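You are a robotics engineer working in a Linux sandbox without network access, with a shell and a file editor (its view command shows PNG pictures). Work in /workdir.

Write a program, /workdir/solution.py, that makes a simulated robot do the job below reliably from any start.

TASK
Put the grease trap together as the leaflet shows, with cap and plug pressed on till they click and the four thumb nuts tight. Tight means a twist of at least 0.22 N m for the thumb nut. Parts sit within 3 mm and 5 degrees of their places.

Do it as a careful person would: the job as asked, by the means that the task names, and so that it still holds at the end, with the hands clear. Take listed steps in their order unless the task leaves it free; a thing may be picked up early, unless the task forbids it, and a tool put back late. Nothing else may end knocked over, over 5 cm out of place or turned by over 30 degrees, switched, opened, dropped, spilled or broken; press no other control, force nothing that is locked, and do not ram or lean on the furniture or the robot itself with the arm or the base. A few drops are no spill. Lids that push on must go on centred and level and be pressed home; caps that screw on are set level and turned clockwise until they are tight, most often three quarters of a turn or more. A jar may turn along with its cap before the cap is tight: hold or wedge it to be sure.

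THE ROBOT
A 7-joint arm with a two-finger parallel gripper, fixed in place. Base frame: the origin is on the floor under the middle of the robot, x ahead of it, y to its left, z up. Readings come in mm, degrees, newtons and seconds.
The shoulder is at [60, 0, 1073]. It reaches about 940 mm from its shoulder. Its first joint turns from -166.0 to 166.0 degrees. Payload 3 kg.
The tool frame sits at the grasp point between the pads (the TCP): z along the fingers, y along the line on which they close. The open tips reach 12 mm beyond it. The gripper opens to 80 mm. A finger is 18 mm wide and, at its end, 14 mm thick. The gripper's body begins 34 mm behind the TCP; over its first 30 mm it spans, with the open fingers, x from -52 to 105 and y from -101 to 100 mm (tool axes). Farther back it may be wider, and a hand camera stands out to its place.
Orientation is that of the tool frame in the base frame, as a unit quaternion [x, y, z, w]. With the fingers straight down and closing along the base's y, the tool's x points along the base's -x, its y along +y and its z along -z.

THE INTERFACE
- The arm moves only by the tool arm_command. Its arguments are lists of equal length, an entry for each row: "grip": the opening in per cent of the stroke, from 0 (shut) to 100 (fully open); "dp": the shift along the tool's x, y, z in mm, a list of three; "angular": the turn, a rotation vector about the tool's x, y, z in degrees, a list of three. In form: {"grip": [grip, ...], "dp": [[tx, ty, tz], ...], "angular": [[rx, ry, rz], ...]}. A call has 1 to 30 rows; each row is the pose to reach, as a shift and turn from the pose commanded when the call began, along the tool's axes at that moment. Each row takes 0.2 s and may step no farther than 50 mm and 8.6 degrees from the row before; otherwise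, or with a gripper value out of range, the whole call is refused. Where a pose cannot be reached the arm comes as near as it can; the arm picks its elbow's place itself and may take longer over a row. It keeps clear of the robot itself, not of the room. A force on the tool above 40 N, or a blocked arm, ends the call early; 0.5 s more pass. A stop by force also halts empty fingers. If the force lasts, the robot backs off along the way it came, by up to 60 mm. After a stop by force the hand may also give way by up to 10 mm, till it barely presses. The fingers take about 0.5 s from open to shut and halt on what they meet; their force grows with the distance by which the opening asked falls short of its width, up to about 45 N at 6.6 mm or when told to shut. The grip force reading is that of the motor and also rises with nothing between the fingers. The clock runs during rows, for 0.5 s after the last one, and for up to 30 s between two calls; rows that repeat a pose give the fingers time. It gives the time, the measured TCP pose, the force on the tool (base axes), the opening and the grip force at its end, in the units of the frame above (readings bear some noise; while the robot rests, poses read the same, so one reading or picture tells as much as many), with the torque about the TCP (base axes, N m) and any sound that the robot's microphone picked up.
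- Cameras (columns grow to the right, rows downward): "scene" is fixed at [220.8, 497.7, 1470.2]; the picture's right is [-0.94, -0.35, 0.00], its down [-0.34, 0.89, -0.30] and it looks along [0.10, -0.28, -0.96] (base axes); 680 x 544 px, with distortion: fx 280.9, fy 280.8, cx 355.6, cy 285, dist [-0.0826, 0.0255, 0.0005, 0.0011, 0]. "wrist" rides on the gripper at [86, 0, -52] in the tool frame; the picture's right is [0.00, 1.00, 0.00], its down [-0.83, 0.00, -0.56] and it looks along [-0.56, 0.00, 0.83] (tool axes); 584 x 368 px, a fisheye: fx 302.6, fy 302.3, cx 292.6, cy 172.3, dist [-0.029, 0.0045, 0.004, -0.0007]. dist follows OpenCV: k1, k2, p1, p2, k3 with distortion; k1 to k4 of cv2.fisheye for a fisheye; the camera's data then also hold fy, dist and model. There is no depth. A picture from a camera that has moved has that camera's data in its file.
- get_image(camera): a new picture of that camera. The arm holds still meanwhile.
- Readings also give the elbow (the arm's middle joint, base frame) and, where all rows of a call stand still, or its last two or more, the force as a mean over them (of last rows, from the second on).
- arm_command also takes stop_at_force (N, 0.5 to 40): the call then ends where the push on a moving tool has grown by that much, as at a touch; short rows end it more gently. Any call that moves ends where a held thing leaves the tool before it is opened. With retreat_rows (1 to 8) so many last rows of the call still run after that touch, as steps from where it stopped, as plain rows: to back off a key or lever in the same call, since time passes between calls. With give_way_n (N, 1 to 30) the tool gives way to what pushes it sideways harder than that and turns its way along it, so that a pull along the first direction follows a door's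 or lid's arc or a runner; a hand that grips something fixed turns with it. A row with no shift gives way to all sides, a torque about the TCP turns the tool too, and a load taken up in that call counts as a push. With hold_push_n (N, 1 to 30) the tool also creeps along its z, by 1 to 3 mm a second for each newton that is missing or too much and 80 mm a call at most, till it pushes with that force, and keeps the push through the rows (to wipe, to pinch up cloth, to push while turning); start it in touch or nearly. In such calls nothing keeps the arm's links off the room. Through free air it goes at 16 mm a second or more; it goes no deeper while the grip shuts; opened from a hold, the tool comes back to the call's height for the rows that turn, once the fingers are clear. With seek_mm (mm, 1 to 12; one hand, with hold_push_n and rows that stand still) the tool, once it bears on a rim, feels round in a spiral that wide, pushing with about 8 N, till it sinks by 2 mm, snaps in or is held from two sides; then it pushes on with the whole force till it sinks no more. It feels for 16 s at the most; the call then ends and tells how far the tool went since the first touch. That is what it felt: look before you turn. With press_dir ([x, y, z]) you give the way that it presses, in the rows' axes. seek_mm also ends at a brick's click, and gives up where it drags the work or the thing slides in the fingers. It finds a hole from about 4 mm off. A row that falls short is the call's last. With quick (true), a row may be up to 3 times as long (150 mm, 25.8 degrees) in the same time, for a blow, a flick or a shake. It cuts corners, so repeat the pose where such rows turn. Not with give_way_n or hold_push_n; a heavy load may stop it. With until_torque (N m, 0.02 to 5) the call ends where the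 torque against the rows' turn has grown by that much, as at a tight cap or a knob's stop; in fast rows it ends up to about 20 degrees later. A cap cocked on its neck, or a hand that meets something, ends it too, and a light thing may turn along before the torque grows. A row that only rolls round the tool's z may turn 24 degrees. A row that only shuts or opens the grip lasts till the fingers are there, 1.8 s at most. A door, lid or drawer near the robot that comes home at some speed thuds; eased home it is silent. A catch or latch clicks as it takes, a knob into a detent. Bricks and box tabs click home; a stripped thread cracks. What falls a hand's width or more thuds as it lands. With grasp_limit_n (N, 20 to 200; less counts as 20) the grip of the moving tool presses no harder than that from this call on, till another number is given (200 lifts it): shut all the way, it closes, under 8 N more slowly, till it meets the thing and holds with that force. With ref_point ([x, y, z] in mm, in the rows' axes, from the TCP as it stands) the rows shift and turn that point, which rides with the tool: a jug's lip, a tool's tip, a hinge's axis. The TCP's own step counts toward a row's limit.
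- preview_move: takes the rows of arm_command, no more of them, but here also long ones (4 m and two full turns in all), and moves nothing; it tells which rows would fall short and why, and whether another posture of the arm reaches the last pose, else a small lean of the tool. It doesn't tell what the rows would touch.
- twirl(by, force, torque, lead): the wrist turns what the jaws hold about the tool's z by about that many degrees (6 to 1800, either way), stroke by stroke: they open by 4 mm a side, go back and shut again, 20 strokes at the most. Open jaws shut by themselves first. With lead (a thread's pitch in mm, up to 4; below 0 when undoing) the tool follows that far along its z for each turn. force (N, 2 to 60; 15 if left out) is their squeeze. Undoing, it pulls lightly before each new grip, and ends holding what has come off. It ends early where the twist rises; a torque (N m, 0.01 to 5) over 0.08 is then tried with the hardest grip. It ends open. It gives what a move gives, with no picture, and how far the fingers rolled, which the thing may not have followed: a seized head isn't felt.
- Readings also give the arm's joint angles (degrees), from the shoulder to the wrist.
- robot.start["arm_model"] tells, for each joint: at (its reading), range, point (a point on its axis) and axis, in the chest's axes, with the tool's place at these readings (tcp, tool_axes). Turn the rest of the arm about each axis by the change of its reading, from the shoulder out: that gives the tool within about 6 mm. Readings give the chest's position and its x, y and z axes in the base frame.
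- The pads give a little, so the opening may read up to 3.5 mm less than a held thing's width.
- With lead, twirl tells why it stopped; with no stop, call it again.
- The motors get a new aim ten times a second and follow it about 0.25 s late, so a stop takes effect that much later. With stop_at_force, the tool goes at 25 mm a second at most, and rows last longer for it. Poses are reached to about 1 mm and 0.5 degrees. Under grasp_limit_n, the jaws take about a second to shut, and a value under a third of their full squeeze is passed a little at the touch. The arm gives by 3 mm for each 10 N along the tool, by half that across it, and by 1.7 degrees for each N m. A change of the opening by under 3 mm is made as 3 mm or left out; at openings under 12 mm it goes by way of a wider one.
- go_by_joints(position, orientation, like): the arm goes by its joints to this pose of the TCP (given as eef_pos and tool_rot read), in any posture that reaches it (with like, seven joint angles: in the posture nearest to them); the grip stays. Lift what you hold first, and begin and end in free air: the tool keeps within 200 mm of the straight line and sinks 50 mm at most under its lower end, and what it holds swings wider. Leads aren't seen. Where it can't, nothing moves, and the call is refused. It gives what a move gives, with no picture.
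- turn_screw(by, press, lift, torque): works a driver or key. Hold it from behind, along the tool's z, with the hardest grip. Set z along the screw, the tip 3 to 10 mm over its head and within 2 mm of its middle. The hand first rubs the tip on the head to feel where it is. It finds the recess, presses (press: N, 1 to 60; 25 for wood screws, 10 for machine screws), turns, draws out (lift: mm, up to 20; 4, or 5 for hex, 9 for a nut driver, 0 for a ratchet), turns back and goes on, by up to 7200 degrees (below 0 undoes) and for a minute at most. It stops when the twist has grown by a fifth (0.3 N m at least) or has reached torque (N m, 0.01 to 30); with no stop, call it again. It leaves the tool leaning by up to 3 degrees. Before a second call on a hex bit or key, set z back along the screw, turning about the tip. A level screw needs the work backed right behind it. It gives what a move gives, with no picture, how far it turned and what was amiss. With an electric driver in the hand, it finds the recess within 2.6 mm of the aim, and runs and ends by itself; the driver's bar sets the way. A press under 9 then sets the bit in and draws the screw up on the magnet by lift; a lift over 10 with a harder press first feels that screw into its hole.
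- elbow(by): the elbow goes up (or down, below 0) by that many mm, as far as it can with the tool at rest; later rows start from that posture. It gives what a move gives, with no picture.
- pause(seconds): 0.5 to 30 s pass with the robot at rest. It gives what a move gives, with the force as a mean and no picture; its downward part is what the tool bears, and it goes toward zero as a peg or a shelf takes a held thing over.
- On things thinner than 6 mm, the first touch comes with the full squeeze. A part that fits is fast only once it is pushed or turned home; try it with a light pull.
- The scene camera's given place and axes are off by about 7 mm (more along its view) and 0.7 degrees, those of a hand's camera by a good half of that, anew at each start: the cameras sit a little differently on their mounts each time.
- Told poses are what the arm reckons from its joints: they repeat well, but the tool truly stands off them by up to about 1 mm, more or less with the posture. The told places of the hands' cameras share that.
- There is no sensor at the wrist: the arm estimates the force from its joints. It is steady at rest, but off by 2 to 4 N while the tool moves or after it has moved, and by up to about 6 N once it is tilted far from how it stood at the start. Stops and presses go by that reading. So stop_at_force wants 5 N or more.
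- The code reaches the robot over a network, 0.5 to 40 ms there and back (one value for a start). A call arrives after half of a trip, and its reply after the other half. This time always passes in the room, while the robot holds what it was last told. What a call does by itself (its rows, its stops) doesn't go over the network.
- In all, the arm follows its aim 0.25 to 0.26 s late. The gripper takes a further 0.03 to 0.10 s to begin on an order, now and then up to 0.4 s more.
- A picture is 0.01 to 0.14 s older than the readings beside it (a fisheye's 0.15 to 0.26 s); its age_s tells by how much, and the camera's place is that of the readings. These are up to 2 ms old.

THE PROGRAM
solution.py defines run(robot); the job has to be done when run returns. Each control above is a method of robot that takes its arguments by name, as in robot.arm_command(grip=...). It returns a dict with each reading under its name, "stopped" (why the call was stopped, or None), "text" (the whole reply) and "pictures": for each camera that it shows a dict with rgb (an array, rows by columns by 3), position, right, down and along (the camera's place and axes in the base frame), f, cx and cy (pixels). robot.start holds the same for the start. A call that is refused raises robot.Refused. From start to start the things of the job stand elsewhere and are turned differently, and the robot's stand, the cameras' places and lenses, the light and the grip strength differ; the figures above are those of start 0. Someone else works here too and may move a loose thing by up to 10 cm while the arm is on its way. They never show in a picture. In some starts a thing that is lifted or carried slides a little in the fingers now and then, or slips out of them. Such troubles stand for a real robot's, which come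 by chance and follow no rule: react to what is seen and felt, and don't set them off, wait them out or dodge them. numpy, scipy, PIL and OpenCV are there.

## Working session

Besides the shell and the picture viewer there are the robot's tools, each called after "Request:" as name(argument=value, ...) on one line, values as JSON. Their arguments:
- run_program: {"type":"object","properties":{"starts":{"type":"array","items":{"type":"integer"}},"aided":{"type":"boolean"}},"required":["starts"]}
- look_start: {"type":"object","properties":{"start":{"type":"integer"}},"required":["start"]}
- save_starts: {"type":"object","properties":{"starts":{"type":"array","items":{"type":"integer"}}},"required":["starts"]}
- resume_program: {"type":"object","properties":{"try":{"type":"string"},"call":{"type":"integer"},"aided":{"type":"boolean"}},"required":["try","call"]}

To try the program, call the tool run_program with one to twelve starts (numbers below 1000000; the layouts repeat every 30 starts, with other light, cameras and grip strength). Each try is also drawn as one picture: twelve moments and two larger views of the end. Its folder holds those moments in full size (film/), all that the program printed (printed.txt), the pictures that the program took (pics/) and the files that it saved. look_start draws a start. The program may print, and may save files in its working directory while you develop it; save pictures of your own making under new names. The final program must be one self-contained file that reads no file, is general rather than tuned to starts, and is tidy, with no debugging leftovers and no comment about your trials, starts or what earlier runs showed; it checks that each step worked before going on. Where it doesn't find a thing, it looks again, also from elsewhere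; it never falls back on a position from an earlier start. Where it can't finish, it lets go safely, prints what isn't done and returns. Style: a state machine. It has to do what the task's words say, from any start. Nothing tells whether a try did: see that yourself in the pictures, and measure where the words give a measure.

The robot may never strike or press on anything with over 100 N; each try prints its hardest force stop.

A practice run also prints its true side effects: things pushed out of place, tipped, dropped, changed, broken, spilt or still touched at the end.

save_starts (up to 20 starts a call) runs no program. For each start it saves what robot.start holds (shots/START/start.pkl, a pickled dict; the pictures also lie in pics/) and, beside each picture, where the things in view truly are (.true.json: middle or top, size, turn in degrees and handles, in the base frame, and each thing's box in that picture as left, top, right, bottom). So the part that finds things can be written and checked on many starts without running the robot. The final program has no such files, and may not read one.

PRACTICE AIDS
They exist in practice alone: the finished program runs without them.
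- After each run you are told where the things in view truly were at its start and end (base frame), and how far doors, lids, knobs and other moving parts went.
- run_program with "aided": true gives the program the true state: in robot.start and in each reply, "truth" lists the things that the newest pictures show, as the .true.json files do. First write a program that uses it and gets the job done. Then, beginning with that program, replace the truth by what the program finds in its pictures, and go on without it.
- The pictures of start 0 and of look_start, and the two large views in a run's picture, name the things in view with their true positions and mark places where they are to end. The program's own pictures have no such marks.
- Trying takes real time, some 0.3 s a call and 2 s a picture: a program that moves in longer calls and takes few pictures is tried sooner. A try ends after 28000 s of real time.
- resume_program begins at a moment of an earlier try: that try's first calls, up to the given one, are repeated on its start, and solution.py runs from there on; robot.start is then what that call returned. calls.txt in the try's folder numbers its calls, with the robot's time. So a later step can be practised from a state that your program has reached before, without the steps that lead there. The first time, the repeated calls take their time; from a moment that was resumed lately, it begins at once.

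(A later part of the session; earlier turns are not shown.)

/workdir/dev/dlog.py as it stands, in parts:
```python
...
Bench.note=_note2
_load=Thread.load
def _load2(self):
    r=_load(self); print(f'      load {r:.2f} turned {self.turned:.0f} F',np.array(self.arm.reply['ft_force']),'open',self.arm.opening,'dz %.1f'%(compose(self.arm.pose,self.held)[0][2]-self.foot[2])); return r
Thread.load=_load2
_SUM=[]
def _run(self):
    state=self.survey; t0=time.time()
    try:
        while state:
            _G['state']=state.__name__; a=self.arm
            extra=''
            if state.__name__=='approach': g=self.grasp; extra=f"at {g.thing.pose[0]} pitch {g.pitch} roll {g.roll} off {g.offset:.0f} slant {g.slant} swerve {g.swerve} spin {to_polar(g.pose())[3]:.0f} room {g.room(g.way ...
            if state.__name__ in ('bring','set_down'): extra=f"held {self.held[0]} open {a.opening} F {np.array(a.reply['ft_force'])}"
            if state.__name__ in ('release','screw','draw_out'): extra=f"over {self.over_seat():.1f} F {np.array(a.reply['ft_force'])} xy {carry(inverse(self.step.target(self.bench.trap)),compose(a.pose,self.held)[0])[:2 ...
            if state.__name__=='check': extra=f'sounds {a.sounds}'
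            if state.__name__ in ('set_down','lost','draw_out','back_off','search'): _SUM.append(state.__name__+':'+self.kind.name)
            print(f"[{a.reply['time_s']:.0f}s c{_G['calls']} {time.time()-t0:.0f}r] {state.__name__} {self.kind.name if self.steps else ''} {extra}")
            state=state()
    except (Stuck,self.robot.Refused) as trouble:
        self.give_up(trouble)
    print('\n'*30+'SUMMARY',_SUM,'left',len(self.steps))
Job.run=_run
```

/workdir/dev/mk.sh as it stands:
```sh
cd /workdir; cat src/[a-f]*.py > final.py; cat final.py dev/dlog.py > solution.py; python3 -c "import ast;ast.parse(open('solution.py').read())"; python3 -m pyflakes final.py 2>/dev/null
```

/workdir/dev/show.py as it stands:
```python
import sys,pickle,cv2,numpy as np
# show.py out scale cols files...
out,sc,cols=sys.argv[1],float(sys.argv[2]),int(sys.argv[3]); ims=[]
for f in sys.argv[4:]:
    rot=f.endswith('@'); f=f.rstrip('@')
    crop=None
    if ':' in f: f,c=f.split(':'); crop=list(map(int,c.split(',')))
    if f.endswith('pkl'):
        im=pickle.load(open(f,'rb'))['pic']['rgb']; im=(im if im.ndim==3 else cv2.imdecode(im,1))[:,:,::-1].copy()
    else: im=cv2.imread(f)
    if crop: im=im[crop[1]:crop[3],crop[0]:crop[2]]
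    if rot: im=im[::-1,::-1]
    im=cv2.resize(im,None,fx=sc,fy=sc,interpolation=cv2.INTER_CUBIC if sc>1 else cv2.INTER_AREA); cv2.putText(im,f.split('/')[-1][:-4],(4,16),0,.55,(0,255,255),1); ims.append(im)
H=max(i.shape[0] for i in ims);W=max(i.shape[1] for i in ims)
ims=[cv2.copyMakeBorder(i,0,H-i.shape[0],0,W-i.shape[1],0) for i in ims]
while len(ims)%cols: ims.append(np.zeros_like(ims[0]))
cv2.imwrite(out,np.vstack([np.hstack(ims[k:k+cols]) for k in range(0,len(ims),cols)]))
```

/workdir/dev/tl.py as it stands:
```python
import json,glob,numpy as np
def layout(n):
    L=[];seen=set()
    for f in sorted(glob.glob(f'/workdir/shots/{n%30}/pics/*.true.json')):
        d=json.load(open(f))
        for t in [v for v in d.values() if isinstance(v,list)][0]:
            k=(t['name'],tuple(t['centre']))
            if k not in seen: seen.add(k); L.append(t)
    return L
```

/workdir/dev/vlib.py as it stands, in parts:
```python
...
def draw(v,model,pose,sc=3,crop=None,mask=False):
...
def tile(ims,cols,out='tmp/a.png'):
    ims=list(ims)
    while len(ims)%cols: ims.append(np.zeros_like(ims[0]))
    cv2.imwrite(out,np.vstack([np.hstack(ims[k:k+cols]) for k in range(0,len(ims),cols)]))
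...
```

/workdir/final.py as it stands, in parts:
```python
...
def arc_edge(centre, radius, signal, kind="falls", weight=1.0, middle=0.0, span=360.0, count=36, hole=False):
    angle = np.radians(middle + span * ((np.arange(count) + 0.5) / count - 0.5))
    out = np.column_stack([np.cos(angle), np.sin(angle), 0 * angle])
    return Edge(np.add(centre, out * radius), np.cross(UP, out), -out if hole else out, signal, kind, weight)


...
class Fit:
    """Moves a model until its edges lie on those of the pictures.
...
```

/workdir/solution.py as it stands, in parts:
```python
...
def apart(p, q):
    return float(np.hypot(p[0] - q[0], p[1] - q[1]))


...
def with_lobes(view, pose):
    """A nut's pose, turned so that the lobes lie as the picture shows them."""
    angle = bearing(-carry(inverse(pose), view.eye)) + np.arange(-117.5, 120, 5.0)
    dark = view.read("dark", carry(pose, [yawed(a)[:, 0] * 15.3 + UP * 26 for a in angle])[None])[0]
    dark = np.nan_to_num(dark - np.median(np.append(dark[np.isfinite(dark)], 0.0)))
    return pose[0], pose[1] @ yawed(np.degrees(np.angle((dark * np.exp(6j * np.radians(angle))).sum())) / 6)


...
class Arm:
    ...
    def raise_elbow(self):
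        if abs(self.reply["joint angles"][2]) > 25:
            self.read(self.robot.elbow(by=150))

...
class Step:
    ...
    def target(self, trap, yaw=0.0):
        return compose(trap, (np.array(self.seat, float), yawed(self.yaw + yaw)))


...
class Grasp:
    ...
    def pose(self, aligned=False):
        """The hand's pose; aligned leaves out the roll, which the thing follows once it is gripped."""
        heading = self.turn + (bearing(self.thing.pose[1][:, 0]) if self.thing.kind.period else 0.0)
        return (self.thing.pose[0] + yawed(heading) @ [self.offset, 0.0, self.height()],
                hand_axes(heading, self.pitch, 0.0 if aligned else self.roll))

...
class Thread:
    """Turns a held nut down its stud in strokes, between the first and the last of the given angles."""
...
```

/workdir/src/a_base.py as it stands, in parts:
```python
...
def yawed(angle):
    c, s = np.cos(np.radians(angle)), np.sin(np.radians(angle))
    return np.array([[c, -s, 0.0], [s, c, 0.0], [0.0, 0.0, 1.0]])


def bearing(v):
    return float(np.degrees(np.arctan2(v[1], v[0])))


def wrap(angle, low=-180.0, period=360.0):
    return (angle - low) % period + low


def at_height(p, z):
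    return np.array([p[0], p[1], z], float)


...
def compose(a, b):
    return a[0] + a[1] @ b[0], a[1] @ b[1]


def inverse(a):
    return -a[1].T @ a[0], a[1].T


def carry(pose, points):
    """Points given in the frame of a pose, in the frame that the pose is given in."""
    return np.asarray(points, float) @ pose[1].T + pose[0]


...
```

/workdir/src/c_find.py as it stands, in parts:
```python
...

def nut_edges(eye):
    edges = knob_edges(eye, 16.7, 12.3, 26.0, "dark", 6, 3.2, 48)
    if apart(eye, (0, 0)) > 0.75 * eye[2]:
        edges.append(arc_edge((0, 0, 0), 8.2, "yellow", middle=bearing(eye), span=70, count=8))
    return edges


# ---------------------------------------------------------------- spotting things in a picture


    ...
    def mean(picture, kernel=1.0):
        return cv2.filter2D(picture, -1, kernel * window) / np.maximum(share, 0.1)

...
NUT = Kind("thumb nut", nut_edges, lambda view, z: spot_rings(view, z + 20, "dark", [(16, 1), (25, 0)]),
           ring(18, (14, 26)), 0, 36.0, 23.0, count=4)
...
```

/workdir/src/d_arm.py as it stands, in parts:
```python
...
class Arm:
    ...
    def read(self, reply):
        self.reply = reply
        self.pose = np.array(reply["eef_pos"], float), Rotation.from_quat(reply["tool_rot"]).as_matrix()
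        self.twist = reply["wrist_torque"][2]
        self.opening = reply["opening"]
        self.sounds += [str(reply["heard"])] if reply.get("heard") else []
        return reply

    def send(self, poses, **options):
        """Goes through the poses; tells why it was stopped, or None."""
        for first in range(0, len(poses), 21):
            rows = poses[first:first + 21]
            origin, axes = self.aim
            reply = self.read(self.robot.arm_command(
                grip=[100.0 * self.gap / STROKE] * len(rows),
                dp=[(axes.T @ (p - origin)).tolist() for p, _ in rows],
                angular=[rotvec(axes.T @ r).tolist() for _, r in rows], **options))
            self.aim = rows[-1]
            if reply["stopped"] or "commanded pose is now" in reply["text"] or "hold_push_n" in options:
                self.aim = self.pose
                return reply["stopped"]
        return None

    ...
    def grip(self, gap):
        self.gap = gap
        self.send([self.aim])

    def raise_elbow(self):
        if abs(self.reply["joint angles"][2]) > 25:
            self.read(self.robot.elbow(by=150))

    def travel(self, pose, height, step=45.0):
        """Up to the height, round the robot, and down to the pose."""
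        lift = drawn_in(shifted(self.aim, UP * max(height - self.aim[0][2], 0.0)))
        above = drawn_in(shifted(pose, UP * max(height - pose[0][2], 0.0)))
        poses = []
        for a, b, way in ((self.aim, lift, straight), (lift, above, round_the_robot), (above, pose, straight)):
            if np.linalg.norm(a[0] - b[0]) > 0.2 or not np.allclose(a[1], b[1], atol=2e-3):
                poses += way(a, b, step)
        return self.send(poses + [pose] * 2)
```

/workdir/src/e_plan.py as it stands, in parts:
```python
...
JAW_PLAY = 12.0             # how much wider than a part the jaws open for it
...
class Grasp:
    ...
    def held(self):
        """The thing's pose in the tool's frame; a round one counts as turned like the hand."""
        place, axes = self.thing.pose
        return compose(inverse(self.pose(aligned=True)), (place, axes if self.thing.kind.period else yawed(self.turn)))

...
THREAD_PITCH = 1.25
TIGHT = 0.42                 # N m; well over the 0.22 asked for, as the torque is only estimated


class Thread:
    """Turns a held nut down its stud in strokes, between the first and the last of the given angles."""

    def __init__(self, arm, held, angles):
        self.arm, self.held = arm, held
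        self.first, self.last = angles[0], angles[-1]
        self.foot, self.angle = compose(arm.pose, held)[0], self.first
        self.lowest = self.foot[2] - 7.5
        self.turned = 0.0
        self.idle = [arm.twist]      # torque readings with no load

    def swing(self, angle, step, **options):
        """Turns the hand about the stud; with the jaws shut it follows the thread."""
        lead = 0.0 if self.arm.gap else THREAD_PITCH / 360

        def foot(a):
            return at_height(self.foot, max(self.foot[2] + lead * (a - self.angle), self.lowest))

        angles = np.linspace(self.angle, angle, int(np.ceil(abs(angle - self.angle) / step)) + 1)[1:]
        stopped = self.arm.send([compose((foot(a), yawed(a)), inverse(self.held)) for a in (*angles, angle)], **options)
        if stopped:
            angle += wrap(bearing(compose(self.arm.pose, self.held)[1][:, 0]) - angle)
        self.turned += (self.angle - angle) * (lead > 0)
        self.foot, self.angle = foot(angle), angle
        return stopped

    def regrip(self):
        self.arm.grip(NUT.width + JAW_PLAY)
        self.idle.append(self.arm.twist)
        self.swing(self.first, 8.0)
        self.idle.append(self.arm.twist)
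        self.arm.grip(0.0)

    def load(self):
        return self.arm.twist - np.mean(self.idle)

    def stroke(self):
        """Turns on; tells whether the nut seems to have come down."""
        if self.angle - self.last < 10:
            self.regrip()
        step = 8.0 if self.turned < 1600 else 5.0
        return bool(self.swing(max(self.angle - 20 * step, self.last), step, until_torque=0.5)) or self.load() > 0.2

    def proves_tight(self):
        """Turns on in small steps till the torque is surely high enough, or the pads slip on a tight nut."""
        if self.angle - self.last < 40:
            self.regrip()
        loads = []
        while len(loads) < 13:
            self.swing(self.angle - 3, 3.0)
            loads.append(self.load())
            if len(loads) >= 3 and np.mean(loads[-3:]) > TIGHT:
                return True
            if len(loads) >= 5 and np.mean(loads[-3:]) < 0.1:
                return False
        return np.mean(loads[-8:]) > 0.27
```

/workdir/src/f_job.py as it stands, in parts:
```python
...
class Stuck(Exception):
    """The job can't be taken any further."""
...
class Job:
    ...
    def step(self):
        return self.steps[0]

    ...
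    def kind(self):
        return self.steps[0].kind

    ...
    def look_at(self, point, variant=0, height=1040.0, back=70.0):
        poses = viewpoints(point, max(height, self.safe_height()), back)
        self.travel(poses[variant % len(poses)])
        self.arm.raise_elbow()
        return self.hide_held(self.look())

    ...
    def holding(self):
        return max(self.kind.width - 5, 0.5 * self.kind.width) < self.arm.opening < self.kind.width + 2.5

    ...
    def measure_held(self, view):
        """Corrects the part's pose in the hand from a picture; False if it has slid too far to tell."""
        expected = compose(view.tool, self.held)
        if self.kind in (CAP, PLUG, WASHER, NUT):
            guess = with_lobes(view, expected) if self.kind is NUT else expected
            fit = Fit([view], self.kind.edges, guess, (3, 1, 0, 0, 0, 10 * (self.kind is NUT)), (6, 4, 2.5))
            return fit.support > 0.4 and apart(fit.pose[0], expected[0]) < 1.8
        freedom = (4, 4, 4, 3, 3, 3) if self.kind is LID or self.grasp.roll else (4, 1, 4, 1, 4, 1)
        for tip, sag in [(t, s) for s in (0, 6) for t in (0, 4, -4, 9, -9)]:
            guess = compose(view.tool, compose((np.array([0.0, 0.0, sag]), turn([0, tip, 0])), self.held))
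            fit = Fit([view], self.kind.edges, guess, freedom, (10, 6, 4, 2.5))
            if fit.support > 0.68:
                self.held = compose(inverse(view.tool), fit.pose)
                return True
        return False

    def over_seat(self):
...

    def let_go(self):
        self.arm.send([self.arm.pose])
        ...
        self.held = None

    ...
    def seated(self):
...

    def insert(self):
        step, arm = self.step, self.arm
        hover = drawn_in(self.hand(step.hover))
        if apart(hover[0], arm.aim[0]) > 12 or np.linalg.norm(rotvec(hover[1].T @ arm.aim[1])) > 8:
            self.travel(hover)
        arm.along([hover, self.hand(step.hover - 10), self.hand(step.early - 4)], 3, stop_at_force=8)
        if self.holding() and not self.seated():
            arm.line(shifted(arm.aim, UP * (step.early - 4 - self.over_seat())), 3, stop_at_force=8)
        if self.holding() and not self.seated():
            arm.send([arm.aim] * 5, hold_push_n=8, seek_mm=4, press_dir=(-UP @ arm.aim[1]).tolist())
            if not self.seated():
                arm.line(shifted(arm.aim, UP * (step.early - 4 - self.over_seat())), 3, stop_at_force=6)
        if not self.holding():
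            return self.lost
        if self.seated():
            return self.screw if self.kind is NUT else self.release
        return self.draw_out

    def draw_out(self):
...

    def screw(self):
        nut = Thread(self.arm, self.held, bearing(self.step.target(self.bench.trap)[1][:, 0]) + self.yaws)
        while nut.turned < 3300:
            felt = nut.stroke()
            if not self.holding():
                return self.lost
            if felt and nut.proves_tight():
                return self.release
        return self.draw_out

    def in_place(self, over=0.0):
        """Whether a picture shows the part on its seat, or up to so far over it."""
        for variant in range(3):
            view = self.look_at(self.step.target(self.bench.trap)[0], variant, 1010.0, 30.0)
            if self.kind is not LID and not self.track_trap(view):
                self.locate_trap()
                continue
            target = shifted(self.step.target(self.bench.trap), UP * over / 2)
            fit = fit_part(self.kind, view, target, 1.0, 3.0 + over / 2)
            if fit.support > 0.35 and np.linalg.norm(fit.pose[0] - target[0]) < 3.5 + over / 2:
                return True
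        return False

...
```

```bash
cd /workdir && grep -l twirl runs/*/solution.py; for r in runs/01[0-5]*; do grep -n "twirl" $r/calls.txt | head -5; done; grep -n -i "twirl\|rolled" runs/01[0-5]*/printed.txt | cut -c1-420 | head -20; python dev/p1.py 2>/dev/null | head -0; sed -n 1,40p tmp/p1b.txt | cut -c1-200
```

```text
runs/010_start36/solution.py
236:236 358.7 s twirl
238:238 360.8 s twirl
240:240 362.9 s twirl
260:260 452.5 s twirl
262:262 518.6 s twirl
236:236 358.4 s twirl
238:238 422.1 s twirl
240:240 454.4 s twirl
runs/010_start36/printed.txt:63:twirl0: t=358.7 p=[445.2 332.7 938.6] d=[0. 0. 0.] dr=[0. 0. 0.] F=[-1.4  0.3  1.9] M=[-0.11, -0.03, 0.22] open=0.0 gf=0.0 q3=-46.2 mean force: [-1.42, 0.19, 1.82] stops so far: 1, the hardest at 40 N fingers rolled: 140.0 strokes: 2 stopped: the grip shut on nothing
runs/010_start36/printed.txt:65:twirl1: t=360.8 p=[445.2 332.7 938.6] d=[0. 0. 0.] dr=[0. 0. 0.] F=[-1.4  0.3  1.8] M=[-0.1, -0.03, 0.22] open=0.0 gf=0.0 q3=-46.2 mean force: [-1.4, 0.21, 1.81] stops so far: 1, the hardest at 40 N fingers rolled: 0.0 strokes: 0 stopped: the jaws are shut, and hold nothing
runs/010_start36/printed.txt:67:twirl2: t=362.9 p=[445.2 332.7 938.6] d=[0. 0. 0.] dr=[0. 0. 0.] F=[-1.5  0.2  1.9] M=[-0.09, -0.05, 0.22] open=0.0 gf=0.1 q3=-46.2 mean force: [-1.41, 0.21, 1.82] stops so far: 1, the hardest at 40 N fingers rolled: 0.0 strokes: 0 stopped: the jaws are shut, and hold nothing
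runs/010_start36/printed.txt:74:twirl0: t=452.5 p=[333.6 447.  931.3] d=[0. 0. 0.] dr=[0. 0. 0.] F=[-0.3  1.6  1.1] M=[-0.2, -0.1, 0.27] open=52.5 gf=0.0 q3=-53.6 mean force: [-0.44, 1.42, 1.23] stops so far: 1, the hardest at 40 N fingers rolled: 1020.0 strokes: 7
runs/010_start36/printed.txt:76:twirl1: t=518.6 p=[333.4 447.2 928.5] d=[0. 0. 0.] dr=[0. 0. 0.] F=[-0.6  2.1  0.7] M=[-0.17, -0.03, 0.11] open=52.5 gf=0.1 q3=-51.7 mean force: [-0.81, 1.91, 0.5] stops so far: 1, the hardest at 40 N fingers rolled: 900.0 strokes: 6
runs/010_start36/printed.txt:78:twirl2: t=555.0 p=[333.6 447.1 927.7] d=[0. 0. 0.] dr=[0. 0. 0.] F=[-1.4  0.  -0.2] M=[-0.13, -0.18, 0.37] open=52.5 gf=0.1 q3=-16.5 mean force: [-1.48, 0.02, -0.23] stops so far: 1, the hardest at 40 N fingers rolled: 235.0 strokes: 4 stopped: the twist at the wrist rose to the torque asked for
15 14s scree[ p4 o-45 c7] scum [ p-8] baske[ p-4] washe[ p12] washe[ p8] washe[ p16 s] thumb[ p16 run110] thumb[ p8 run130]
16 3s scree[ p-4 r-6 o15 c5] scum [ p-4] baske[ p-4] washe[ p12 s] washe[ p16 s] thumb[ p12 s run280]
17 2s scum [ p-4] baske[ p-4] washe[ p12 s] thumb[ p8 s run280]
18 5s scree[ p-4 r-12 o45 c4] scum [ r-3 o30] baske[ p-4] lid[ p4] washe[ p4] washe[ p8 s] washe[ p12 s] thumb[ p8 s run280] thumb[ p8 s c8 run280]
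19 7s scum [ p-4] baske[ p-8 o10 c7] lid[ p-20] plug[ p24] washe[ p4] washe[ p12 s] thumb[ p4 s run170]
20 10s scree[ r-9 o-15 c5] scum [ o30] baske[ p-4] lid[ p16] washe[ p12] washe[ p8] washe[ p8 s c7] thumb[ p16 run120] thumb[ p8 s run140]
21 2s scum [ p-4] baske[ p-4] washe[ p8 s]
22 3s scum [ p-4] baske[ p-4] washe[ p4] washe[ p8 s] washe[ p20 w c-2] thumb[ p8 s run280]
23 6s scum [ p-4] baske[ p-4] plug[ p8 s c3] washe[ p24 s c4] thumb[ p-4 s run280] thumb[ p4 s run280] thumb[ p8 s c8 run280]
24 2s scum [ p-4] baske[ p-4] plug[ p4 s] thumb[ p4 s run280]
25 10s scree[ p8 o-45 c7] scum [ p-8] plug[ p8] washe[ p12] washe[ p4] thumb[ p16 s run110]
26 3s scum [ p-4] baske[ p-4] washe[ p12 s] washe[ p16] thumb[ p12 s run280]
27 7s scree[ o-30 c6] scum [ p-4] baske[ p-4] lid[ p20] washe[ p4] washe[ p4 s] washe[ p16 s] thumb[ p8 s run160]
28 10s scree[ p-4 r-9 o15 c6] scum [ p-4] baske[ p-4] lid[ r-15] washe[ p8] washe[ p8 s] thumb[ p8 run120] thumb[ p8 s run280]
29 3s scum [ p-4] baske[ p-4] thumb[ p8 s c8 run280]
```

```bash
cd /workdir && python - <<'E'
s=open('src/e_plan.py').read()
a=s.index('class Thread:')
s=s[:a]+'''class Thread:
    """Turns a held nut down its stud in strokes, between the first and the last of the given angles."""

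    def __init__(self, arm, held, angles, seat_height):
        self.arm, self.held, self.seat_height = arm, held, seat_height
        self.first, self.last = angles[0], angles[-1]
        self.foot, self.angle = at_height(compose(arm.pose, held)[0], seat_height + 6.8), self.first
        self.turned = 0.0
        self.idle = [arm.twist]      # torque readings while the nut runs freely

    def swing(self, angle, step, **options):
        """Turns the hand about the stud; with the jaws shut it follows the thread."""
        lead = 0.0 if self.arm.gap else THREAD_PITCH / 360

        def foot(a):
            return at_height(self.foot, max(self.foot[2] + lead * (a - self.angle), self.seat_height))

        angles = np.linspace(self.angle, angle, int(np.ceil(abs(angle - self.angle) / step)) + 1)[1:]
        poses = [compose((foot(a), yawed(a)), inverse(self.held)) for a in (*angles, angle)]
        stopped = self.arm.send(poses, quick=step > 8, **options)
        if stopped:
            angle += wrap(bearing(compose(self.arm.pose, self.held)[1][:, 0]) - angle, -60.0 if angle < self.angle else -300.0)
        self.turned += (self.angle - angle) * (lead > 0)
        self.foot, self.angle = foot(angle), angle
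        return stopped

    def regrip(self, angle):
        self.arm.grip(NUT.width + JAW_PLAY)
        self.swing(angle, 22.0)
        self.arm.grip(0.0)

    def load(self):
        return self.arm.twist - np.median(self.idle)

    def stroke(self):
        """Turns on; tells whether the nut seems to have come down."""
        if self.angle - self.last < 10:
            self.regrip(self.first)
        if self.turned < FREE_RUN - 10:
            stopped = self.swing(max(self.angle + self.turned - FREE_RUN, self.last), 15.0 if self.turned else 8.0, until_torque=0.6)
            self.idle += [] if stopped else [self.arm.twist]
            return bool(stopped)
        stopped = self.swing(max(self.angle - 140, self.last), 5.0, until_torque=0.5)
        return bool(stopped) or self.load() > 0.2 or self.turned > FULL_RUN

    def proves_tight(self):
        """Turns on in small steps till the torque is surely high enough, or the pads slip on a tight nut."""
        loads = []
        while len(loads) < 24:
            if self.angle - self.last < (3 if loads else 30):
                self.regrip(self.first)
            self.swing(self.angle - 3, 3.0)
            loads.append(self.load())
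            if len(loads) >= 3 and np.mean(loads[-3:]) > TIGHT:
                return True
            if len(loads) == 5 and np.mean(loads) < 0.1:
                return False
        return np.convolve(loads, np.full(6, 1 / 6), "valid").max() > 0.33

    def undo(self):
        while self.turned > 1:
            if self.first - self.angle < 10:
                self.regrip(self.last)
            self.swing(self.first, 8.0)
'''
s=s.replace('''TIGHT = 0.42 ''','''FREE_RUN, FULL_RUN = 1750.0, 2450.0    # a nut comes down after turning by an angle between these
TIGHT = 0.42 ''')
open('src/e_plan.py','w').write(s)

s=open('src/d_arm.py').read()
a=s.index('    def raise_elbow'); b=s.index('    def travel')
s=s[:a]+s[b:]
s=s.replace("range(0, len(poses), 21)","range(0, len(poses), 30)").replace("poses[first:first + 21]","poses[first:first + 30]")
open('src/d_arm.py','w').write(s)

s=open('src/c_find.py').read()
s=s.replace('''# ---------------------------------------------------------------- spotting things in a picture
''','''# ---------------------------------------------------------------- spotting things in a picture
''')
s=s.replace('''def nut_edges(eye):
''','''def hub_edges(eye):
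    """The brass hub under a nut's knob, which shows against any background while the nut is held."""
    return [arc_edge((0, 0, 0), 8.2, "yellow", middle=bearing(eye), span=150, count=20)]


def nut_edges(eye):
''')
open('src/c_find.py','w').write(s)
E
cat > dev/e5.py <<'E'
exec(open('/workdir/dev/vlib.py').read())
ims=[]
for f in sorted(glob.glob(sys.argv[1]+'/v*_bring.pkl')):
    v=load(f); d=v.d
    if d['kind']!='thumb nut' or d['p'][2]>1000: continue
    ex=compose(v.tool,d['held'])
    fit=Fit([v],hub_edges,ex,(3,1,0,0,0,0),(8,5,2.5))
    T=[carry(inverse(ex),t['centre']) for t in (d['truth'] or []) if 'nut' in t['name'] and np.linalg.norm(np.array(t['centre'])-d['p'])<30]
    print(f[-14:],fit.change[:3],round(fit.support,2),round(fit.shown,2),T)
    ims.append(draw(v,hub_edges,fit.pose,4,(380,300)))
tile(ims,4)
E
python dev/e5.py runs/017_start66; grep -n "21" dev/xlib.py | head
```

```text
v060_bring.pkl [ 0.91 -0.61  0.  ] 0.95 1.0 [array([ 0.3 , -1.15, 13.  ])]
v064_bring.pkl [ 1.98 -0.59  0.  ] 0.95 1.0 []
v069_bring.pkl [ 2.26 -0.94  0.  ] 0.8 1.0 [array([ 0.49, -0.26, 13.7 ])]
v073_bring.pkl [ 0.57 -1.07  0.  ] 0.8 1.0 [array([ 0.99, -0.35, 12.5 ])]
v075_bring.pkl [-2.05 -0.66  0.  ] 0.9 1.0 [array([ 0.08, -0.98, 10.4 ])]
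v079_bring.pkl [ 0.52 -0.77  0.  ] 0.75 1.0 [array([ 0.21, -0.82, 13.2 ])]
v083_bring.pkl [ 0.47 -0.87  0.  ] 0.9 1.0 [array([ 0.42, -0.21, 13.1 ])]
v087_bring.pkl [ 0.15 -0.53  0.  ] 0.95 1.0 [array([ 0.72, -0.32, 13.1 ])]
8:CAMR=np.array([[0,1,0],[-0.8271,0,-0.5621],[-0.5621,0,0.8271]]).T
```

```bash
cd /workdir && python - <<'E'
s=open('src/f_job.py').read()
s=s.replace("        self.arm.raise_elbow()\n","")
s=s.replace('''            guess = with_lobes(view, expected) if self.kind is NUT else expected
            fit = Fit([view], self.kind.edges, guess, (3, 1, 0, 0, 0, 10 * (self.kind is NUT)), (6, 4, 2.5))
            return fit.support > 0.4 and apart(fit.pose[0], expected[0]) < 1.8
''','''            fit = Fit([view], hub_edges if self.kind is NUT else self.kind.edges, expected, (3, 1, 0, 0, 0, 0), (8, 5, 2.5))
            return fit.support > 0.4 and apart(fit.pose[0], expected[0]) < 3.0
''')
s=s.replace('''        if self.seated():
            return self.screw if self.kind is NUT else self.release
        return self.draw_out
''','''        if self.kind is NUT:
            return self.screw if 4.5 < self.over_seat() < 11.5 else self.draw_out
        return self.release if self.seated() else self.draw_out
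''')
a=s.index("    def screw(self):"); b=s.index("    def in_place")
s=s[:a]+'''    def screw(self):
        place, axes = self.step.target(self.bench.trap)
        nut = Thread(self.arm, self.held, bearing(axes[:, 0]) + self.yaws, place[2])
        felt = nut.stroke()
        on_thread = self.over_seat() < 9.4
        while on_thread and self.holding() and not (felt and nut.proves_tight()):
            if nut.turned > FULL_RUN + 700:
                self.let_go()
                raise Stuck("a thumb nut won't come tight")
            felt = nut.stroke()
        if not self.holding():
            return self.lost
        if on_thread and nut.turned > FREE_RUN - 400:
            return self.release
        nut.undo()
        return self.draw_out

'''+s[b:]
open('src/f_job.py','w').write(s)
s=open('dev/dlog.py').read()
s=s.replace('''_load=Thread.load
def _load2(self):
    r=_load(self); print(f'      load {r:.2f} turned {self.turned:.0f} F',np.array(self.arm.reply['ft_force']),'open',self.arm.opening,'dz %.1f'%(compose(self.arm.pose,self.held)[0][2]-self.foot[2])); return r
Thread.load=_load2
''','''_swing=Thread.swing
def _swing2(self,angle,step,**o):
    r=_swing(self,angle,step,**o); a=self.arm
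    print(f'      load {self.load():.2f} turned {self.turned:.0f} step {step:.0f} t {a.reply["time_s"]} F',np.array(a.reply['ft_force']),'open',a.opening,'d',compose(a.pose,self.held)[0]-self.foot,'da %.1f'%wrap(bearing(compose(a.pose,self.held)[1][:,0])-self.angle)); return r
Thread.swing=_swing2
''')
s=s.replace("print('\\n'*30+'SUMMARY'","print('\\n'*30+'SUMMARY',round(time.time()-t0),'r',self.arm.reply['time_s'],'s'")
open('dev/dlog.py','w').write(s)
E
sh dev/mk.sh; python -c "import ast;ast.parse(open('/workdir/solution.py').read())"; tail -3 solution.py
```

```text
        self.give_up(trouble)
    print('\n'*30+'SUMMARY',round(time.time()-t0),'r',self.arm.reply['time_s'],'s',_SUM,'left',len(self.steps))
Job.run=_run
```

Request:
run_program(starts=[60,64,49,58], aided=true)

```text
start 60: the program ran to its end; ended at 61 s after 37 calls; force stops 0; side effects: none; picture: runs/018_start60/film.png
truly, at the start (base frame, mm): grease trap middle [511.0, 556.0, 828.0], turned -133.0 degrees; screen plate middle [717.0, 416.0, 817.0], turned -22.0 degrees; weir plate middle [689.0, 345.0, 817.0], turned -22.0 degrees; scum plate middle [703.0, 381.0, 817.0], turned -22.0 degrees; strainer basket middle [568.0, 256.0, 779.0], turned -161.0 degrees; dip pipe middle [394.0, 214.0, 799.0], turned -39.0 degrees; trap lid middle [154.0, 715.0, 756.0], turned -143.0 degrees; nylon washer middle [272.0, 575.0, 744.0], turned 125.0 degrees; nylon washer middle [354.0, 346.0, 744.0], turned 147.0 degrees; nylon washer middle [183.0, 435.0, 744.0], turned 64.0 degrees; nylon washer middle [513.0, 96.0, 744.0], turned -177.0 degrees; pipe cap middle [445.0, 327.0, 753.0], turned 159.0 degrees; sampling plug middle [701.0, 203.0, 752.0], turned 93.0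 degrees; thumb nut middle [112.0, 477.0, 753.0], turned 78.0 degrees; thumb nut middle [261.0, 456.0, 753.0], turned 142.0 degrees; thumb nut middle [338.0, 432.0, 753.0], turned -30.0 degrees
truly, at the end (base frame, mm): grease trap middle [511.0, 556.0, 828.0], turned -133.0 degrees; screen plate middle [717.0, 416.0, 817.0], turned -22.0 degrees; weir plate middle [689.0, 345.0, 817.0], turned -22.0 degrees; scum plate middle [703.0, 381.0, 817.0], turned -22.0 degrees; strainer basket middle [568.0, 256.0, 779.0], turned -161.0 degrees; dip pipe middle [394.0, 214.0, 799.0], turned -39.0 degrees; trap lid middle [154.0, 715.0, 756.0], turned -143.0 degrees; nylon washer middle [272.0, 575.0, 744.0], turned 125.0 degrees; nylon washer middle [354.0, 346.0, 744.0], turned 147.0 degrees; nylon washer middle [183.0, 435.0, 744.0], turned 64.0 degrees; nylon washer middle [513.0, 96.0, 744.0], turned -177.0 degrees; pipe cap middle [445.0, 327.0, 753.0], turned 159.0 degrees; sampling plug middle [701.0, 203.0, 752.0], turned 93.0 degrees; thumb nut middle [112.0, 477.0, 753.0], turned 78.0 degrees; thumb nut middle [261.0, 456.0, 753.0], turned 142.0 degrees; thumb nut middle [338.0, 432.0, 753.0], turned -30.0 degrees
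[0s c1 0r] survey  
    look v001_survey [  -4.   364.5 1079.9] spin -0 err [ 0.2  0.1 -0.1] q3 32.7
    look v002_survey [ 187.3  347.6 1080.3] spin 0 err [ 0.8 -0.1  0.3] q3 22.2
    look v003_survey [ 342.9  237.5 1079.8] spin -0 err [-0.5 -0.3 -0.2] q3 11.3
    look v004_survey [ 424.3   63.8 1079.5] spin -0 err [-0.1 -0.4 -0.5] q3 -0.3
    look v005_survey [ 407.2 -127.1 1080. ] spin 0 err [-0.5 -0.6  0. ] q3 -11.5
    look v006_survey [ 650.9 -104.2 1079.5] spin 0 err [ 0.  -0.  -0.5] q3 -9.6
    look v007_survey [ 623.6  204.9 1080. ] spin -0 err [-0.2 -0.3  0. ] q3 5.5
    look v008_survey [ 445.3  459.3 1079.9] spin -0 err [-0.4 -0.3 -0.1] q3 20.5
    look v009_survey [ 164.2  590.3 1080.8] spin 0 err [ 0.  -0.6  0.8] q3 35.2
    look v010_survey [  -4.1  364.5 1079.7] spin 0 err [ 0.1  0.1 -0.3] q3 31.6
    look v011_survey [ 186.5  347.  1080. ] spin -0 err [-0.  -0.7  0. ] q3 21.4
    look v012_survey [ 343.7  237.5 1079.6] spin -0 err [ 0.3 -0.3 -0.4] q3 10.1
    look v013_survey [ 424.1   63.8 1079.8] spin 0 err [-0.3 -0.4 -0.2] q3 -1.1
    look v014_survey [ 407.2 -126.7 1079.9] spin 0 err [-0.5 -0.2 -0.1] q3 -12.4
    look v015_survey [ 651.2 -104.3 1079.4] spin 0 err [ 0.3 -0.1 -0.6] q3 -10.7
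    look v016_survey [ 623.9  205.  1079.7] spin -0 err [ 0.1 -0.2 -0.3] q3 4.5
    look v017_survey [ 445.6  459.4 1080.3] spin -0 err [-0.1 -0.2  0.3] q3 19.5
    look v018_survey [ 164.1  590.3 1080.1] spin 0 err [-0.1 -0.6  0.1] q3 34.4
Not finished: the trap wasn't found. Not fitted: all parts.






























SUMMARY 65 r 60.8 s [] left 0

start 64: the program ran to its end; ended at 387 s after 142 calls; force stops 0; side effects: none; picture: runs/018_start64/film.png
truly, at the start (base frame, mm): grease trap middle [352.0, 644.0, 828.0], turned -45.0 degrees; screen plate middle [681.0, 507.0, 817.0], turned -16.0 degrees; weir plate middle [660.0, 434.0, 817.0], turned -16.0 degrees; scum plate middle [670.0, 470.0, 817.0], turned -16.0 degrees; strainer basket middle [495.0, 370.0, 779.0], turned 148.0 degrees; dip pipe middle [637.0, 275.0, 799.0], turned -125.0 degrees; trap lid middle [19.0, 797.0, 756.0], turned -37.0 degrees; nylon washer middle [201.0, 531.0, 744.0], turned -136.0 degrees; nylon washer middle [310.0, 387.0, 744.0], turned -51.0 degrees; nylon washer middle [138.0, 625.0, 744.0], turned -75.0 degrees; nylon washer middle [279.0, 510.0, 744.0], turned 114.0 degrees; pipe cap middle [527.0, 225.0, 753.0], turned -178.0 degrees; sampling plug middle [333.0, 318.0, 752.0], turned -174.0 degrees; thumb nut middle [209.0, 848.0, 753.0], turned -121.0 degrees; thumb nut middle [126.0, 552.0, 753.0], turned 109.0 degrees; thumb nut middle [312.0, 458.0, 753.0], turned -60.0 degrees
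truly, at the end (base frame, mm): grease trap middle [352.0, 644.0, 828.0], turned -45.0 degrees; scum plate middle [687.0, 570.0, 747.0], turned -22.0 degrees; strainer basket middle [495.0, 370.0, 779.0], turned 148.0 degrees; dip pipe middle [637.0, 275.0, 799.0], turned -125.0 degrees; trap lid middle [19.0, 797.0, 756.0], turned -37.0 degrees; nylon washer middle [201.0, 531.0, 744.0], turned -136.0 degrees; nylon washer middle [310.0, 387.0, 744.0], turned -51.0 degrees; nylon washer middle [138.0, 625.0, 744.0], turned -75.0 degrees; nylon washer middle [279.0, 510.0, 744.0], turned 114.0 degrees; pipe cap middle [527.0, 225.0, 753.0], turned -178.0 degrees; sampling plug middle [333.0, 318.0, 752.0], turned -174.0 degrees; thumb nut middle [126.0, 552.0, 753.0], turned 109.0 degrees; thumb nut middle [312.0, 458.0, 753.0], turned -60.0 degrees; thumb nut middle [215.0, 465.0, 753.0], turned 117.0 degrees; glass cloth middle [679.0, 159.0, 760.0], its own corners [[594.0, 186.0, 741.0], [724.0, 263.0, 746.0], [759.0, 267.0, 761.0], [643.0, 55.0, 741.0]], 26% lying open; green tag middle [827.0, 276.0, 775.0], turned -45.0 degrees
m 12
    look v035_approach [867.8 133.7 927.9] spin 126 err [-0.1  0.1 -1.1] q3 -22.3
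      fit approach [-0.  -0.6  0.   0.   0.  -0.1] sup 0.00 shown 0.93
      seen
[328s c121 358r] back_off scum plate 
[332s c122 360r] find scum plate 
    look v036_find [ 726.2  -58.7 1038.3] spin -0 err [ 0.1 -0.4 -1.7] q3 -48.5
      seen scum(839,67)0.23 bask(733,165)0.24
[338s c124 366r] find scum plate 
    look v037_find [ 789.6 -134.3 1038.1] spin 95 err [-0.1 -0.2 -1.9] q3 -31.3
      seen scum(978,-192)0.35 scum(941,-50)0.19 cap(529,224)1.50 cap(513,241)0.18
[343s c126 371r] find scum plate 
    look v038_find [ 816.8 -157.8 1038. ] spin 0 err [ 0.4  0.1 -2. ] q3 -42.1
      seen scum(878,27)0.18 scum(933,-187)0.18 scum(959,-51)0.15
[348s c128 376r] find scum plate 
    look v039_find [ 802.3 -214.3 1037.6] spin 94 err [-0.2 -0.5 -2.4] q3 -31.5
      seen scum(977,-117)0.20 scum(979,-224)0.18 cap(529,224)1.50 cap(512,244)0.27 wash(618,108)0.15
[353s c130 382r] find scum plate 
    look v040_find [ 691.6  -16.3 1038.6] spin 0 err [ 0.2 -0.2 -1.4] q3 -52.5
      seen scum(828,78)0.23 bask(727,166)0.32
[358s c132 386r] find scum plate 
    look v041_find [ 831.5   49.8 1038.8] spin 95 err [ 0.4 -0.3 -1.2] q3 -25.5
      seen scum(973,22)0.26 scum(923,71)0.17 scum(828,78)0.29 bask(495,369)1.50 dip(638,275)0.98 cap(529,224)1.50 thum(515,445)0.17
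[363s c134 391r] find scum plate 
    look v042_find [ 759.1   71.5 1038.6] spin 0 err [ 0.3  0.2 -1.4] q3 -44.7
      seen scum(742,-48)0.32 scum(857,110)0.24 scum(800,-105)0.18 scum(907,-105)0.16 bask(724,84)0.15
[368s c136 396r] find scum plate 
    look v043_find [ 672.4  -43.2 1038.6] spin -0 err [ 0.4  0.1 -1.4] q3 -55.2
      seen scum(820,69)0.43
[372s c138 401r] approach scum plate at [820.3  69.4 748. ] pitch -4 roll 0 off 0 slant 0 swerve 0 spin -49 room 12
    look v044_approach [820.5  69.4 927.7] spin -49 err [ 0.2  0.  -1.3] q3 -43.6
      fit approach [ 1.1  1.7  0.   0.   0.  -1.2] sup 0.07 shown 1.00
      seen scum(871,117)0.29 scum(777,22)0.28
[382s c141 409r] back_off scum plate 
[386s c142 411r] find scum plate 
Not finished: 16 attempts to find the scum plate have failed. Not fitted: scum plate, basket, dip pipe, cap, lid, plug, washer, washer, washer, washer, thumb nut, thumb nut, thumb nut, thumb nut.






























SUMMARY 411 r 386.7 s ['draw_out:scum plate', 'draw_out:scum plate', 'set_down:scum plate', 'back_off:scum plate', 'back_off:scum plate', 'back_off:scum plate'] left 14

start 49: the program ran to its end; ended at 650 s after 286 calls; force stops 0; side effects: none; picture: runs/018_start49/film.png
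truly, at the start (base frame, mm): grease trap middle [256.0, 646.0, 828.0], turned -45.0 degrees; screen plate middle [553.0, 457.0, 817.0], turned -48.0 degrees; weir plate middle [497.0, 406.0, 817.0], turned -48.0 degrees; scum plate middle [525.0, 431.0, 817.0], turned -48.0 degrees; strainer basket middle [415.0, 339.0, 779.0], turned 50.0 degrees; dip pipe middle [383.0, 246.0, 799.0], turned -168.0 degrees; trap lid middle [10.0, 836.0, 756.0], turned 50.0 degrees; nylon washer middle [286.0, 380.0, 744.0], turned 109.0 degrees; nylon washer middle [243.0, 443.0, 744.0], turned 91.0 degrees; nylon washer middle [168.0, 406.0, 744.0], turned 53.0 degrees; nylon washer middle [240.0, 333.0, 744.0], turned -34.0 degrees; pipe cap middle [617.0, 319.0, 753.0], turned -140.0 degrees; sampling plug middle [613.0, 661.0, 752.0], turned -58.0 degrees; thumb nut middle [62.0, 598.0, 753.0], turned -161.0 degrees; thumb nut middle [-6.0, 581.0, 753.0], turned 41.0 degrees; thumb nut middle [91.0, 520.0, 753.0], turned 13.0 degrees
truly, at the end (base frame, mm): grease trap middle [256.0, 646.0, 828.0], turned -45.0 degrees; trap lid middle [256.0, 646.0, 909.0], turned -45.0 degrees; nylon washer middle [286.0, 380.0, 744.0], turned 109.0 degrees; nylon washer middle [243.0, 443.0, 744.0], turned 91.0 degrees; nylon washer middle [168.0, 406.0, 744.0], turned 53.0 degrees; nylon washer middle [240.0, 333.0, 744.0], turned -34.0 degrees; sampling plug middle [613.0, 661.0, 752.0], turned -58.0 degrees; thumb nut middle [62.0, 598.0, 753.0], turned -161.0 degrees; thumb nut middle [-6.0, 581.0, 753.0], turned 41.0 degrees; thumb nut middle [91.0, 520.0, 753.0], turned 13.0 degrees; thumb nut middle [184.0, 479.0, 753.0], turned -87.0 degrees; plate stand middle [525.0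, 431.0, 758.0], turned -48.0 degrees; glass cloth middle [608.0, 159.0, 760.0], its own corners [[524.0, 186.0, 741.0], [653.0, 263.0, 746.0], [689.0, 267.0, 761.0], [572.0, 55.0, 741.0]], 26% lying open
.50 wash(286,380)1.50 wash(239,333)1.50 wash(551,475)0.17 thum(-6,581)0.35 thum(356,762)0.28
      >> 626.9 [ 287.8  580.7 1040.8] [-4.1  1.1  0.8] open 50.2 ['hardest press of base, trunk or arm so far: 45 N']
    look v086_search [ 287.8  580.7 1040.8] spin -96 err [115.3 -33.    0.8] q3 -17.8
      seen plug(613,662)1.50 wash(168,406)1.50 wash(240,333)1.50 wash(286,380)1.50 thum(184,478)0.42
      >> 629.5 [ 359.9  712.  1040.2] [-1.6 -0.4  0.6] open 50.2 ['hardest press of base, trunk or arm so far: 45 N']
    look v087_search [ 359.9  712.  1040.2] spin -95 err [141.5 -44.3   0.2] q3 -16.4
      seen plug(613,661)1.50
      >> 633.0 [ 632.7  518.8 1040.1] [-1.4  0.6  1.4] open 50.2 ['hardest press of base, trunk or arm so far: 45 N']
    look v088_search [ 632.7  518.8 1040.1] spin -95 err [109.5 -99.7   0.1] q3 -20.6
      seen wash(286,380)1.50
      >> 635.7 [ 511.8  430.6 1040.2] [-2.  -0.2  1.4] open 50.2 ['hardest press of base, trunk or arm so far: 45 N']
    look v089_search [ 511.8  430.6 1040.2] spin -96 err [ 90.4 -78.    0.2] q3 -26.9
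      seen wash(239,333)1.02
      >> 639.0 [ 652.   199.3 1039.8] [-1.6  1.  -0.1] open 50.2 ['hardest press of base, trunk or arm so far: 45 N']
    look v090_search [ 652.   199.3 1039.8] spin -96 err [  49.5 -109.    -0.2] q3 -38.1
      seen
      >> 641.6 [ 798.2  228.1 1039.8] [-1.8  0.7  0.8] open 50.2 ['hardest press of base, trunk or arm so far: 45 N']
    look v091_search [ 798.2  228.1 1039.8] spin -95 err [  57.  -136.7   -0.2] q3 -30.2
      seen
      >> 645.5 [ 436.2  152.7 1040.7] [-0.5  0.6  1.2] open 50.2 ['hardest press of base, trunk or arm so far: 45 N']
    look v092_search [ 436.2  152.7 1040.7] spin -100 err [ 36.  -69.    0.7] q3 -32.7
      seen
      >> 648.3 [ 336.4  297.8 1040.6] [-2.1 -0.3  0.8] open 50.2 ['hardest press of base, trunk or arm so far: 45 N']
    look v093_search [ 336.4  297.8 1040.6] spin -100 err [ 61.8 -46.9   0.6] q3 -23.2
      seen wash(59,80)0.21
[648s c286 692r] find plug 
[648s c286 692r] search plug 
      >> 650.0 [ 336.9  297.8 1080.2] [-2.7  0.9 -0.2] open 50.2 ['hardest press of base, trunk or arm so far: 45 N']
Not finished: 3 attempts to search for the plug have failed. Not fitted: plug, washer, washer, washer, washer, thumb nut, thumb nut, thumb nut, thumb nut.






























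SUMMARY 693 r 650.0 s ['back_off:plug', 'back_off:plug', 'back_off:plug', 'back_off:plug', 'search:plug', 'search:plug', 'search:plug', 'search:plug'] left 9

start 58: the program ran to its end; ended at 544 s after 230 calls; force stops 0; side effects: none; picture: runs/018_start58/film.png
truly, at the start (base frame, mm): grease trap middle [360.0, 624.0, 828.0], turned -44.0 degrees; screen plate middle [714.0, 528.0, 817.0], turned -38.0 degrees; weir plate middle [667.0, 468.0, 817.0], turned -38.0 degrees; scum plate middle [690.0, 498.0, 817.0], turned -38.0 degrees; strainer basket middle [501.0, 383.0, 779.0], turned 54.0 degrees; dip pipe middle [367.0, 368.0, 799.0], turned -101.0 degrees; trap lid middle [55.0, 843.0, 756.0], turned 2.0 degrees; nylon washer middle [511.0, 184.0, 744.0], turned 160.0 degrees; nylon washer middle [448.0, 301.0, 744.0], turned 178.0 degrees; nylon washer middle [284.0, 472.0, 744.0], turned 102.0 degrees; nylon washer middle [463.0, 233.0, 744.0], turned -134.0 degrees; pipe cap middle [560.0, 239.0, 753.0], turned 131.0 degrees; sampling plug middle [245.0, 401.0, 752.0], turned -30.0 degrees; thumb nut middle [96.0, 563.0, 753.0], turned 18.0 degrees; thumb nut middle [210.0, 529.0, 753.0], turned -162.0 degrees; thumb nut middle [172.0, 581.0, 753.0], turned -29.0 degrees
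truly, at the end (base frame, mm): grease trap middle [360.0, 624.0, 828.0], turned -44.0 degrees; screen plate middle [326.0, 656.0, 818.0], turned -134.0 degrees; weir plate middle [364.0, 620.0, 818.0], turned 46.0 degrees; scum plate middle [402.0, 585.0, 818.0], turned -134.0 degrees; trap lid middle [55.0, 843.0, 756.0], turned 2.0 degrees; nylon washer middle [511.0, 184.0, 744.0], turned 160.0 degrees; nylon washer middle [448.0, 301.0, 744.0], turned 178.0 degrees; nylon washer middle [284.0, 472.0, 744.0], turned 102.0 degrees; nylon washer middle [463.0, 233.0, 744.0], turned -134.0 degrees; pipe cap middle [560.0, 239.0, 753.0], turned 131.0 degrees; sampling plug middle [245.0, 401.0, 752.0], turned -30.0 degrees; thumb nut middle [96.0, 563.0, 753.0], turned 18.0 degrees; thumb nut middle [210.0, 529.0, 753.0], turned -162.0 degrees; thumb nut middle [172.0, 581.0, 753.0], turned -29.0 degrees; thumb nut middle [331.0, 442.0, 753.0], turned -131.0 degrees; green tag middle [827.0, 276.0, 775.0], turned -45.0 degrees
040.3] spin -95 err [ 0.1 -0.2  0.3] q3 1.9
      seen lid(54,845)1.50 plug(244,401)1.50 wash(284,471)1.50 thum(171,581)0.56 thum(211,530)1.50 thum(96,563)1.50
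    look v073_search [-131.7  357.5 1039.4] spin -100 err [ 0.8 -0.1 -0.6] q3 137.3
      seen lid(51,845)1.50 wash(284,471)1.50 thum(96,563)1.50
    look v074_search [  16.   403.7 1039.7] spin -100 err [ 0.5  0.1 -0.3] q3 137.3
      seen lid(52,844)1.50 plug(244,401)1.50 wash(284,471)1.50 thum(95,564)1.50 thum(211,530)1.50 thum(171,581)0.78 thum(330,443)1.50
    look v075_search [ 170.6  390.4 1039.9] spin -100 err [ 0.7 -0.5 -0.1] q3 137.2
      seen plug(244,401)1.50 wash(284,471)1.50 wash(448,300)1.50 wash(462,234)1.50 thum(211,530)1.50 thum(329,443)1.50 thum(170,581)0.98
    look v076_search [ 265.   589.3 1039.7] spin -96 err [-0.1  0.  -0.3] q3 126.0
      seen plug(246,401)1.50 wash(284,471)1.50 wash(462,234)1.50 wash(511,185)1.50 wash(448,300)1.50 thum(210,530)1.50 thum(331,443)1.50 thum(550,510)0.19
    look v077_search [ 332.4  722.7 1040. ] spin -95 err [ 0.2 -0.5  0. ] q3 138.2
      seen cap(560,240)1.50 plug(247,401)1.50 wash(284,471)1.50 wash(448,300)1.50 thum(539,272)0.16
    look v078_search [ 495.2  447.3 1039.8] spin -96 err [ 0.3 -0.1 -0.2] q3 118.6
      seen cap(560,240)1.50 wash(462,234)1.50 wash(448,300)1.50 wash(511,185)1.50
    look v079_search [ 612.6  540.9 1040.2] spin -95 err [0.2 0.5 0.2] q3 131.5
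      seen cap(560,240)1.50 wash(448,300)1.50 wash(511,185)1.50 wash(462,234)1.50
    look v080_search [ 325.1  307.9 1039.8] spin -100 err [ 0.3  0.1 -0.2] q3 137.1
      seen cap(560,240)1.50 wash(448,300)1.50 wash(511,185)1.50 wash(462,234)1.50 wash(658,244)0.18
    look v081_search [ 430.5  166.9 1039.9] spin -100 err [ 0.4 -0.2 -0.1] q3 137.1
      seen cap(559,240)1.50 wash(461,234)1.50 wash(510,185)1.50
    look v082_search [ 643.   222.  1039.5] spin -96 err [-0.2  0.3 -0.5] q3 125.6
      seen cap(559,240)1.50 wash(461,234)1.50
    look v083_search [ 789.   256.  1039.2] spin -95 err [ 0.  -0.3 -0.8] q3 137.0
      seen cap(559,240)1.50 wash(510,185)1.10 wash(461,234)1.50
[542s c230 611r] find dip pipe 
[542s c230 611r] search dip pipe 
Not finished: 3 attempts to search for the dip pipe have failed. Not fitted: dip pipe, cap, lid, plug, washer, washer, washer, washer, thumb nut, thumb nut, thumb nut, thumb nut.






























SUMMARY 612 r 543.9 s ['lost:dip pipe', 'search:dip pipe', 'search:dip pipe', 'search:dip pipe', 'search:dip pipe'] left 12
```

```bash
cd /workdir; ls -la --time-style=full-iso runs/018_start*/printed.txt runs/018_start*/v001*; python dev/show.py tmp/a.png 0.9 3 runs/018_start60/v00[1-9]_survey.pkl
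```

```text
-rw-r--r-- 1 agent agent  29625 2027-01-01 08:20:36.782658604 +0000 runs/018_start49/printed.txt
-rw-r--r-- 1 agent agent 341749 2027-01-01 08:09:07.370629526 +0000 runs/018_start49/v001_survey.pkl
-rw-r--r-- 1 agent agent  19283 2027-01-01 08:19:16.170655204 +0000 runs/018_start58/printed.txt
-rw-r--r-- 1 agent agent 328968 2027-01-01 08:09:07.479504583 +0000 runs/018_start58/v001_survey.pkl
-rw-r--r-- 1 agent agent   1590 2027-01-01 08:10:07.394632057 +0000 runs/018_start60/printed.txt
-rw-r--r-- 1 agent agent 350829 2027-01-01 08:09:06.082629471 +0000 runs/018_start60/v001_survey.pkl
-rw-r--r-- 1 agent agent  11948 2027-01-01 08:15:54.638646704 +0000 runs/018_start64/printed.txt
-rw-r--r-- 1 agent agent 357042 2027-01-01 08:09:07.095675689 +0000 runs/018_start64/v001_survey.pkl
```

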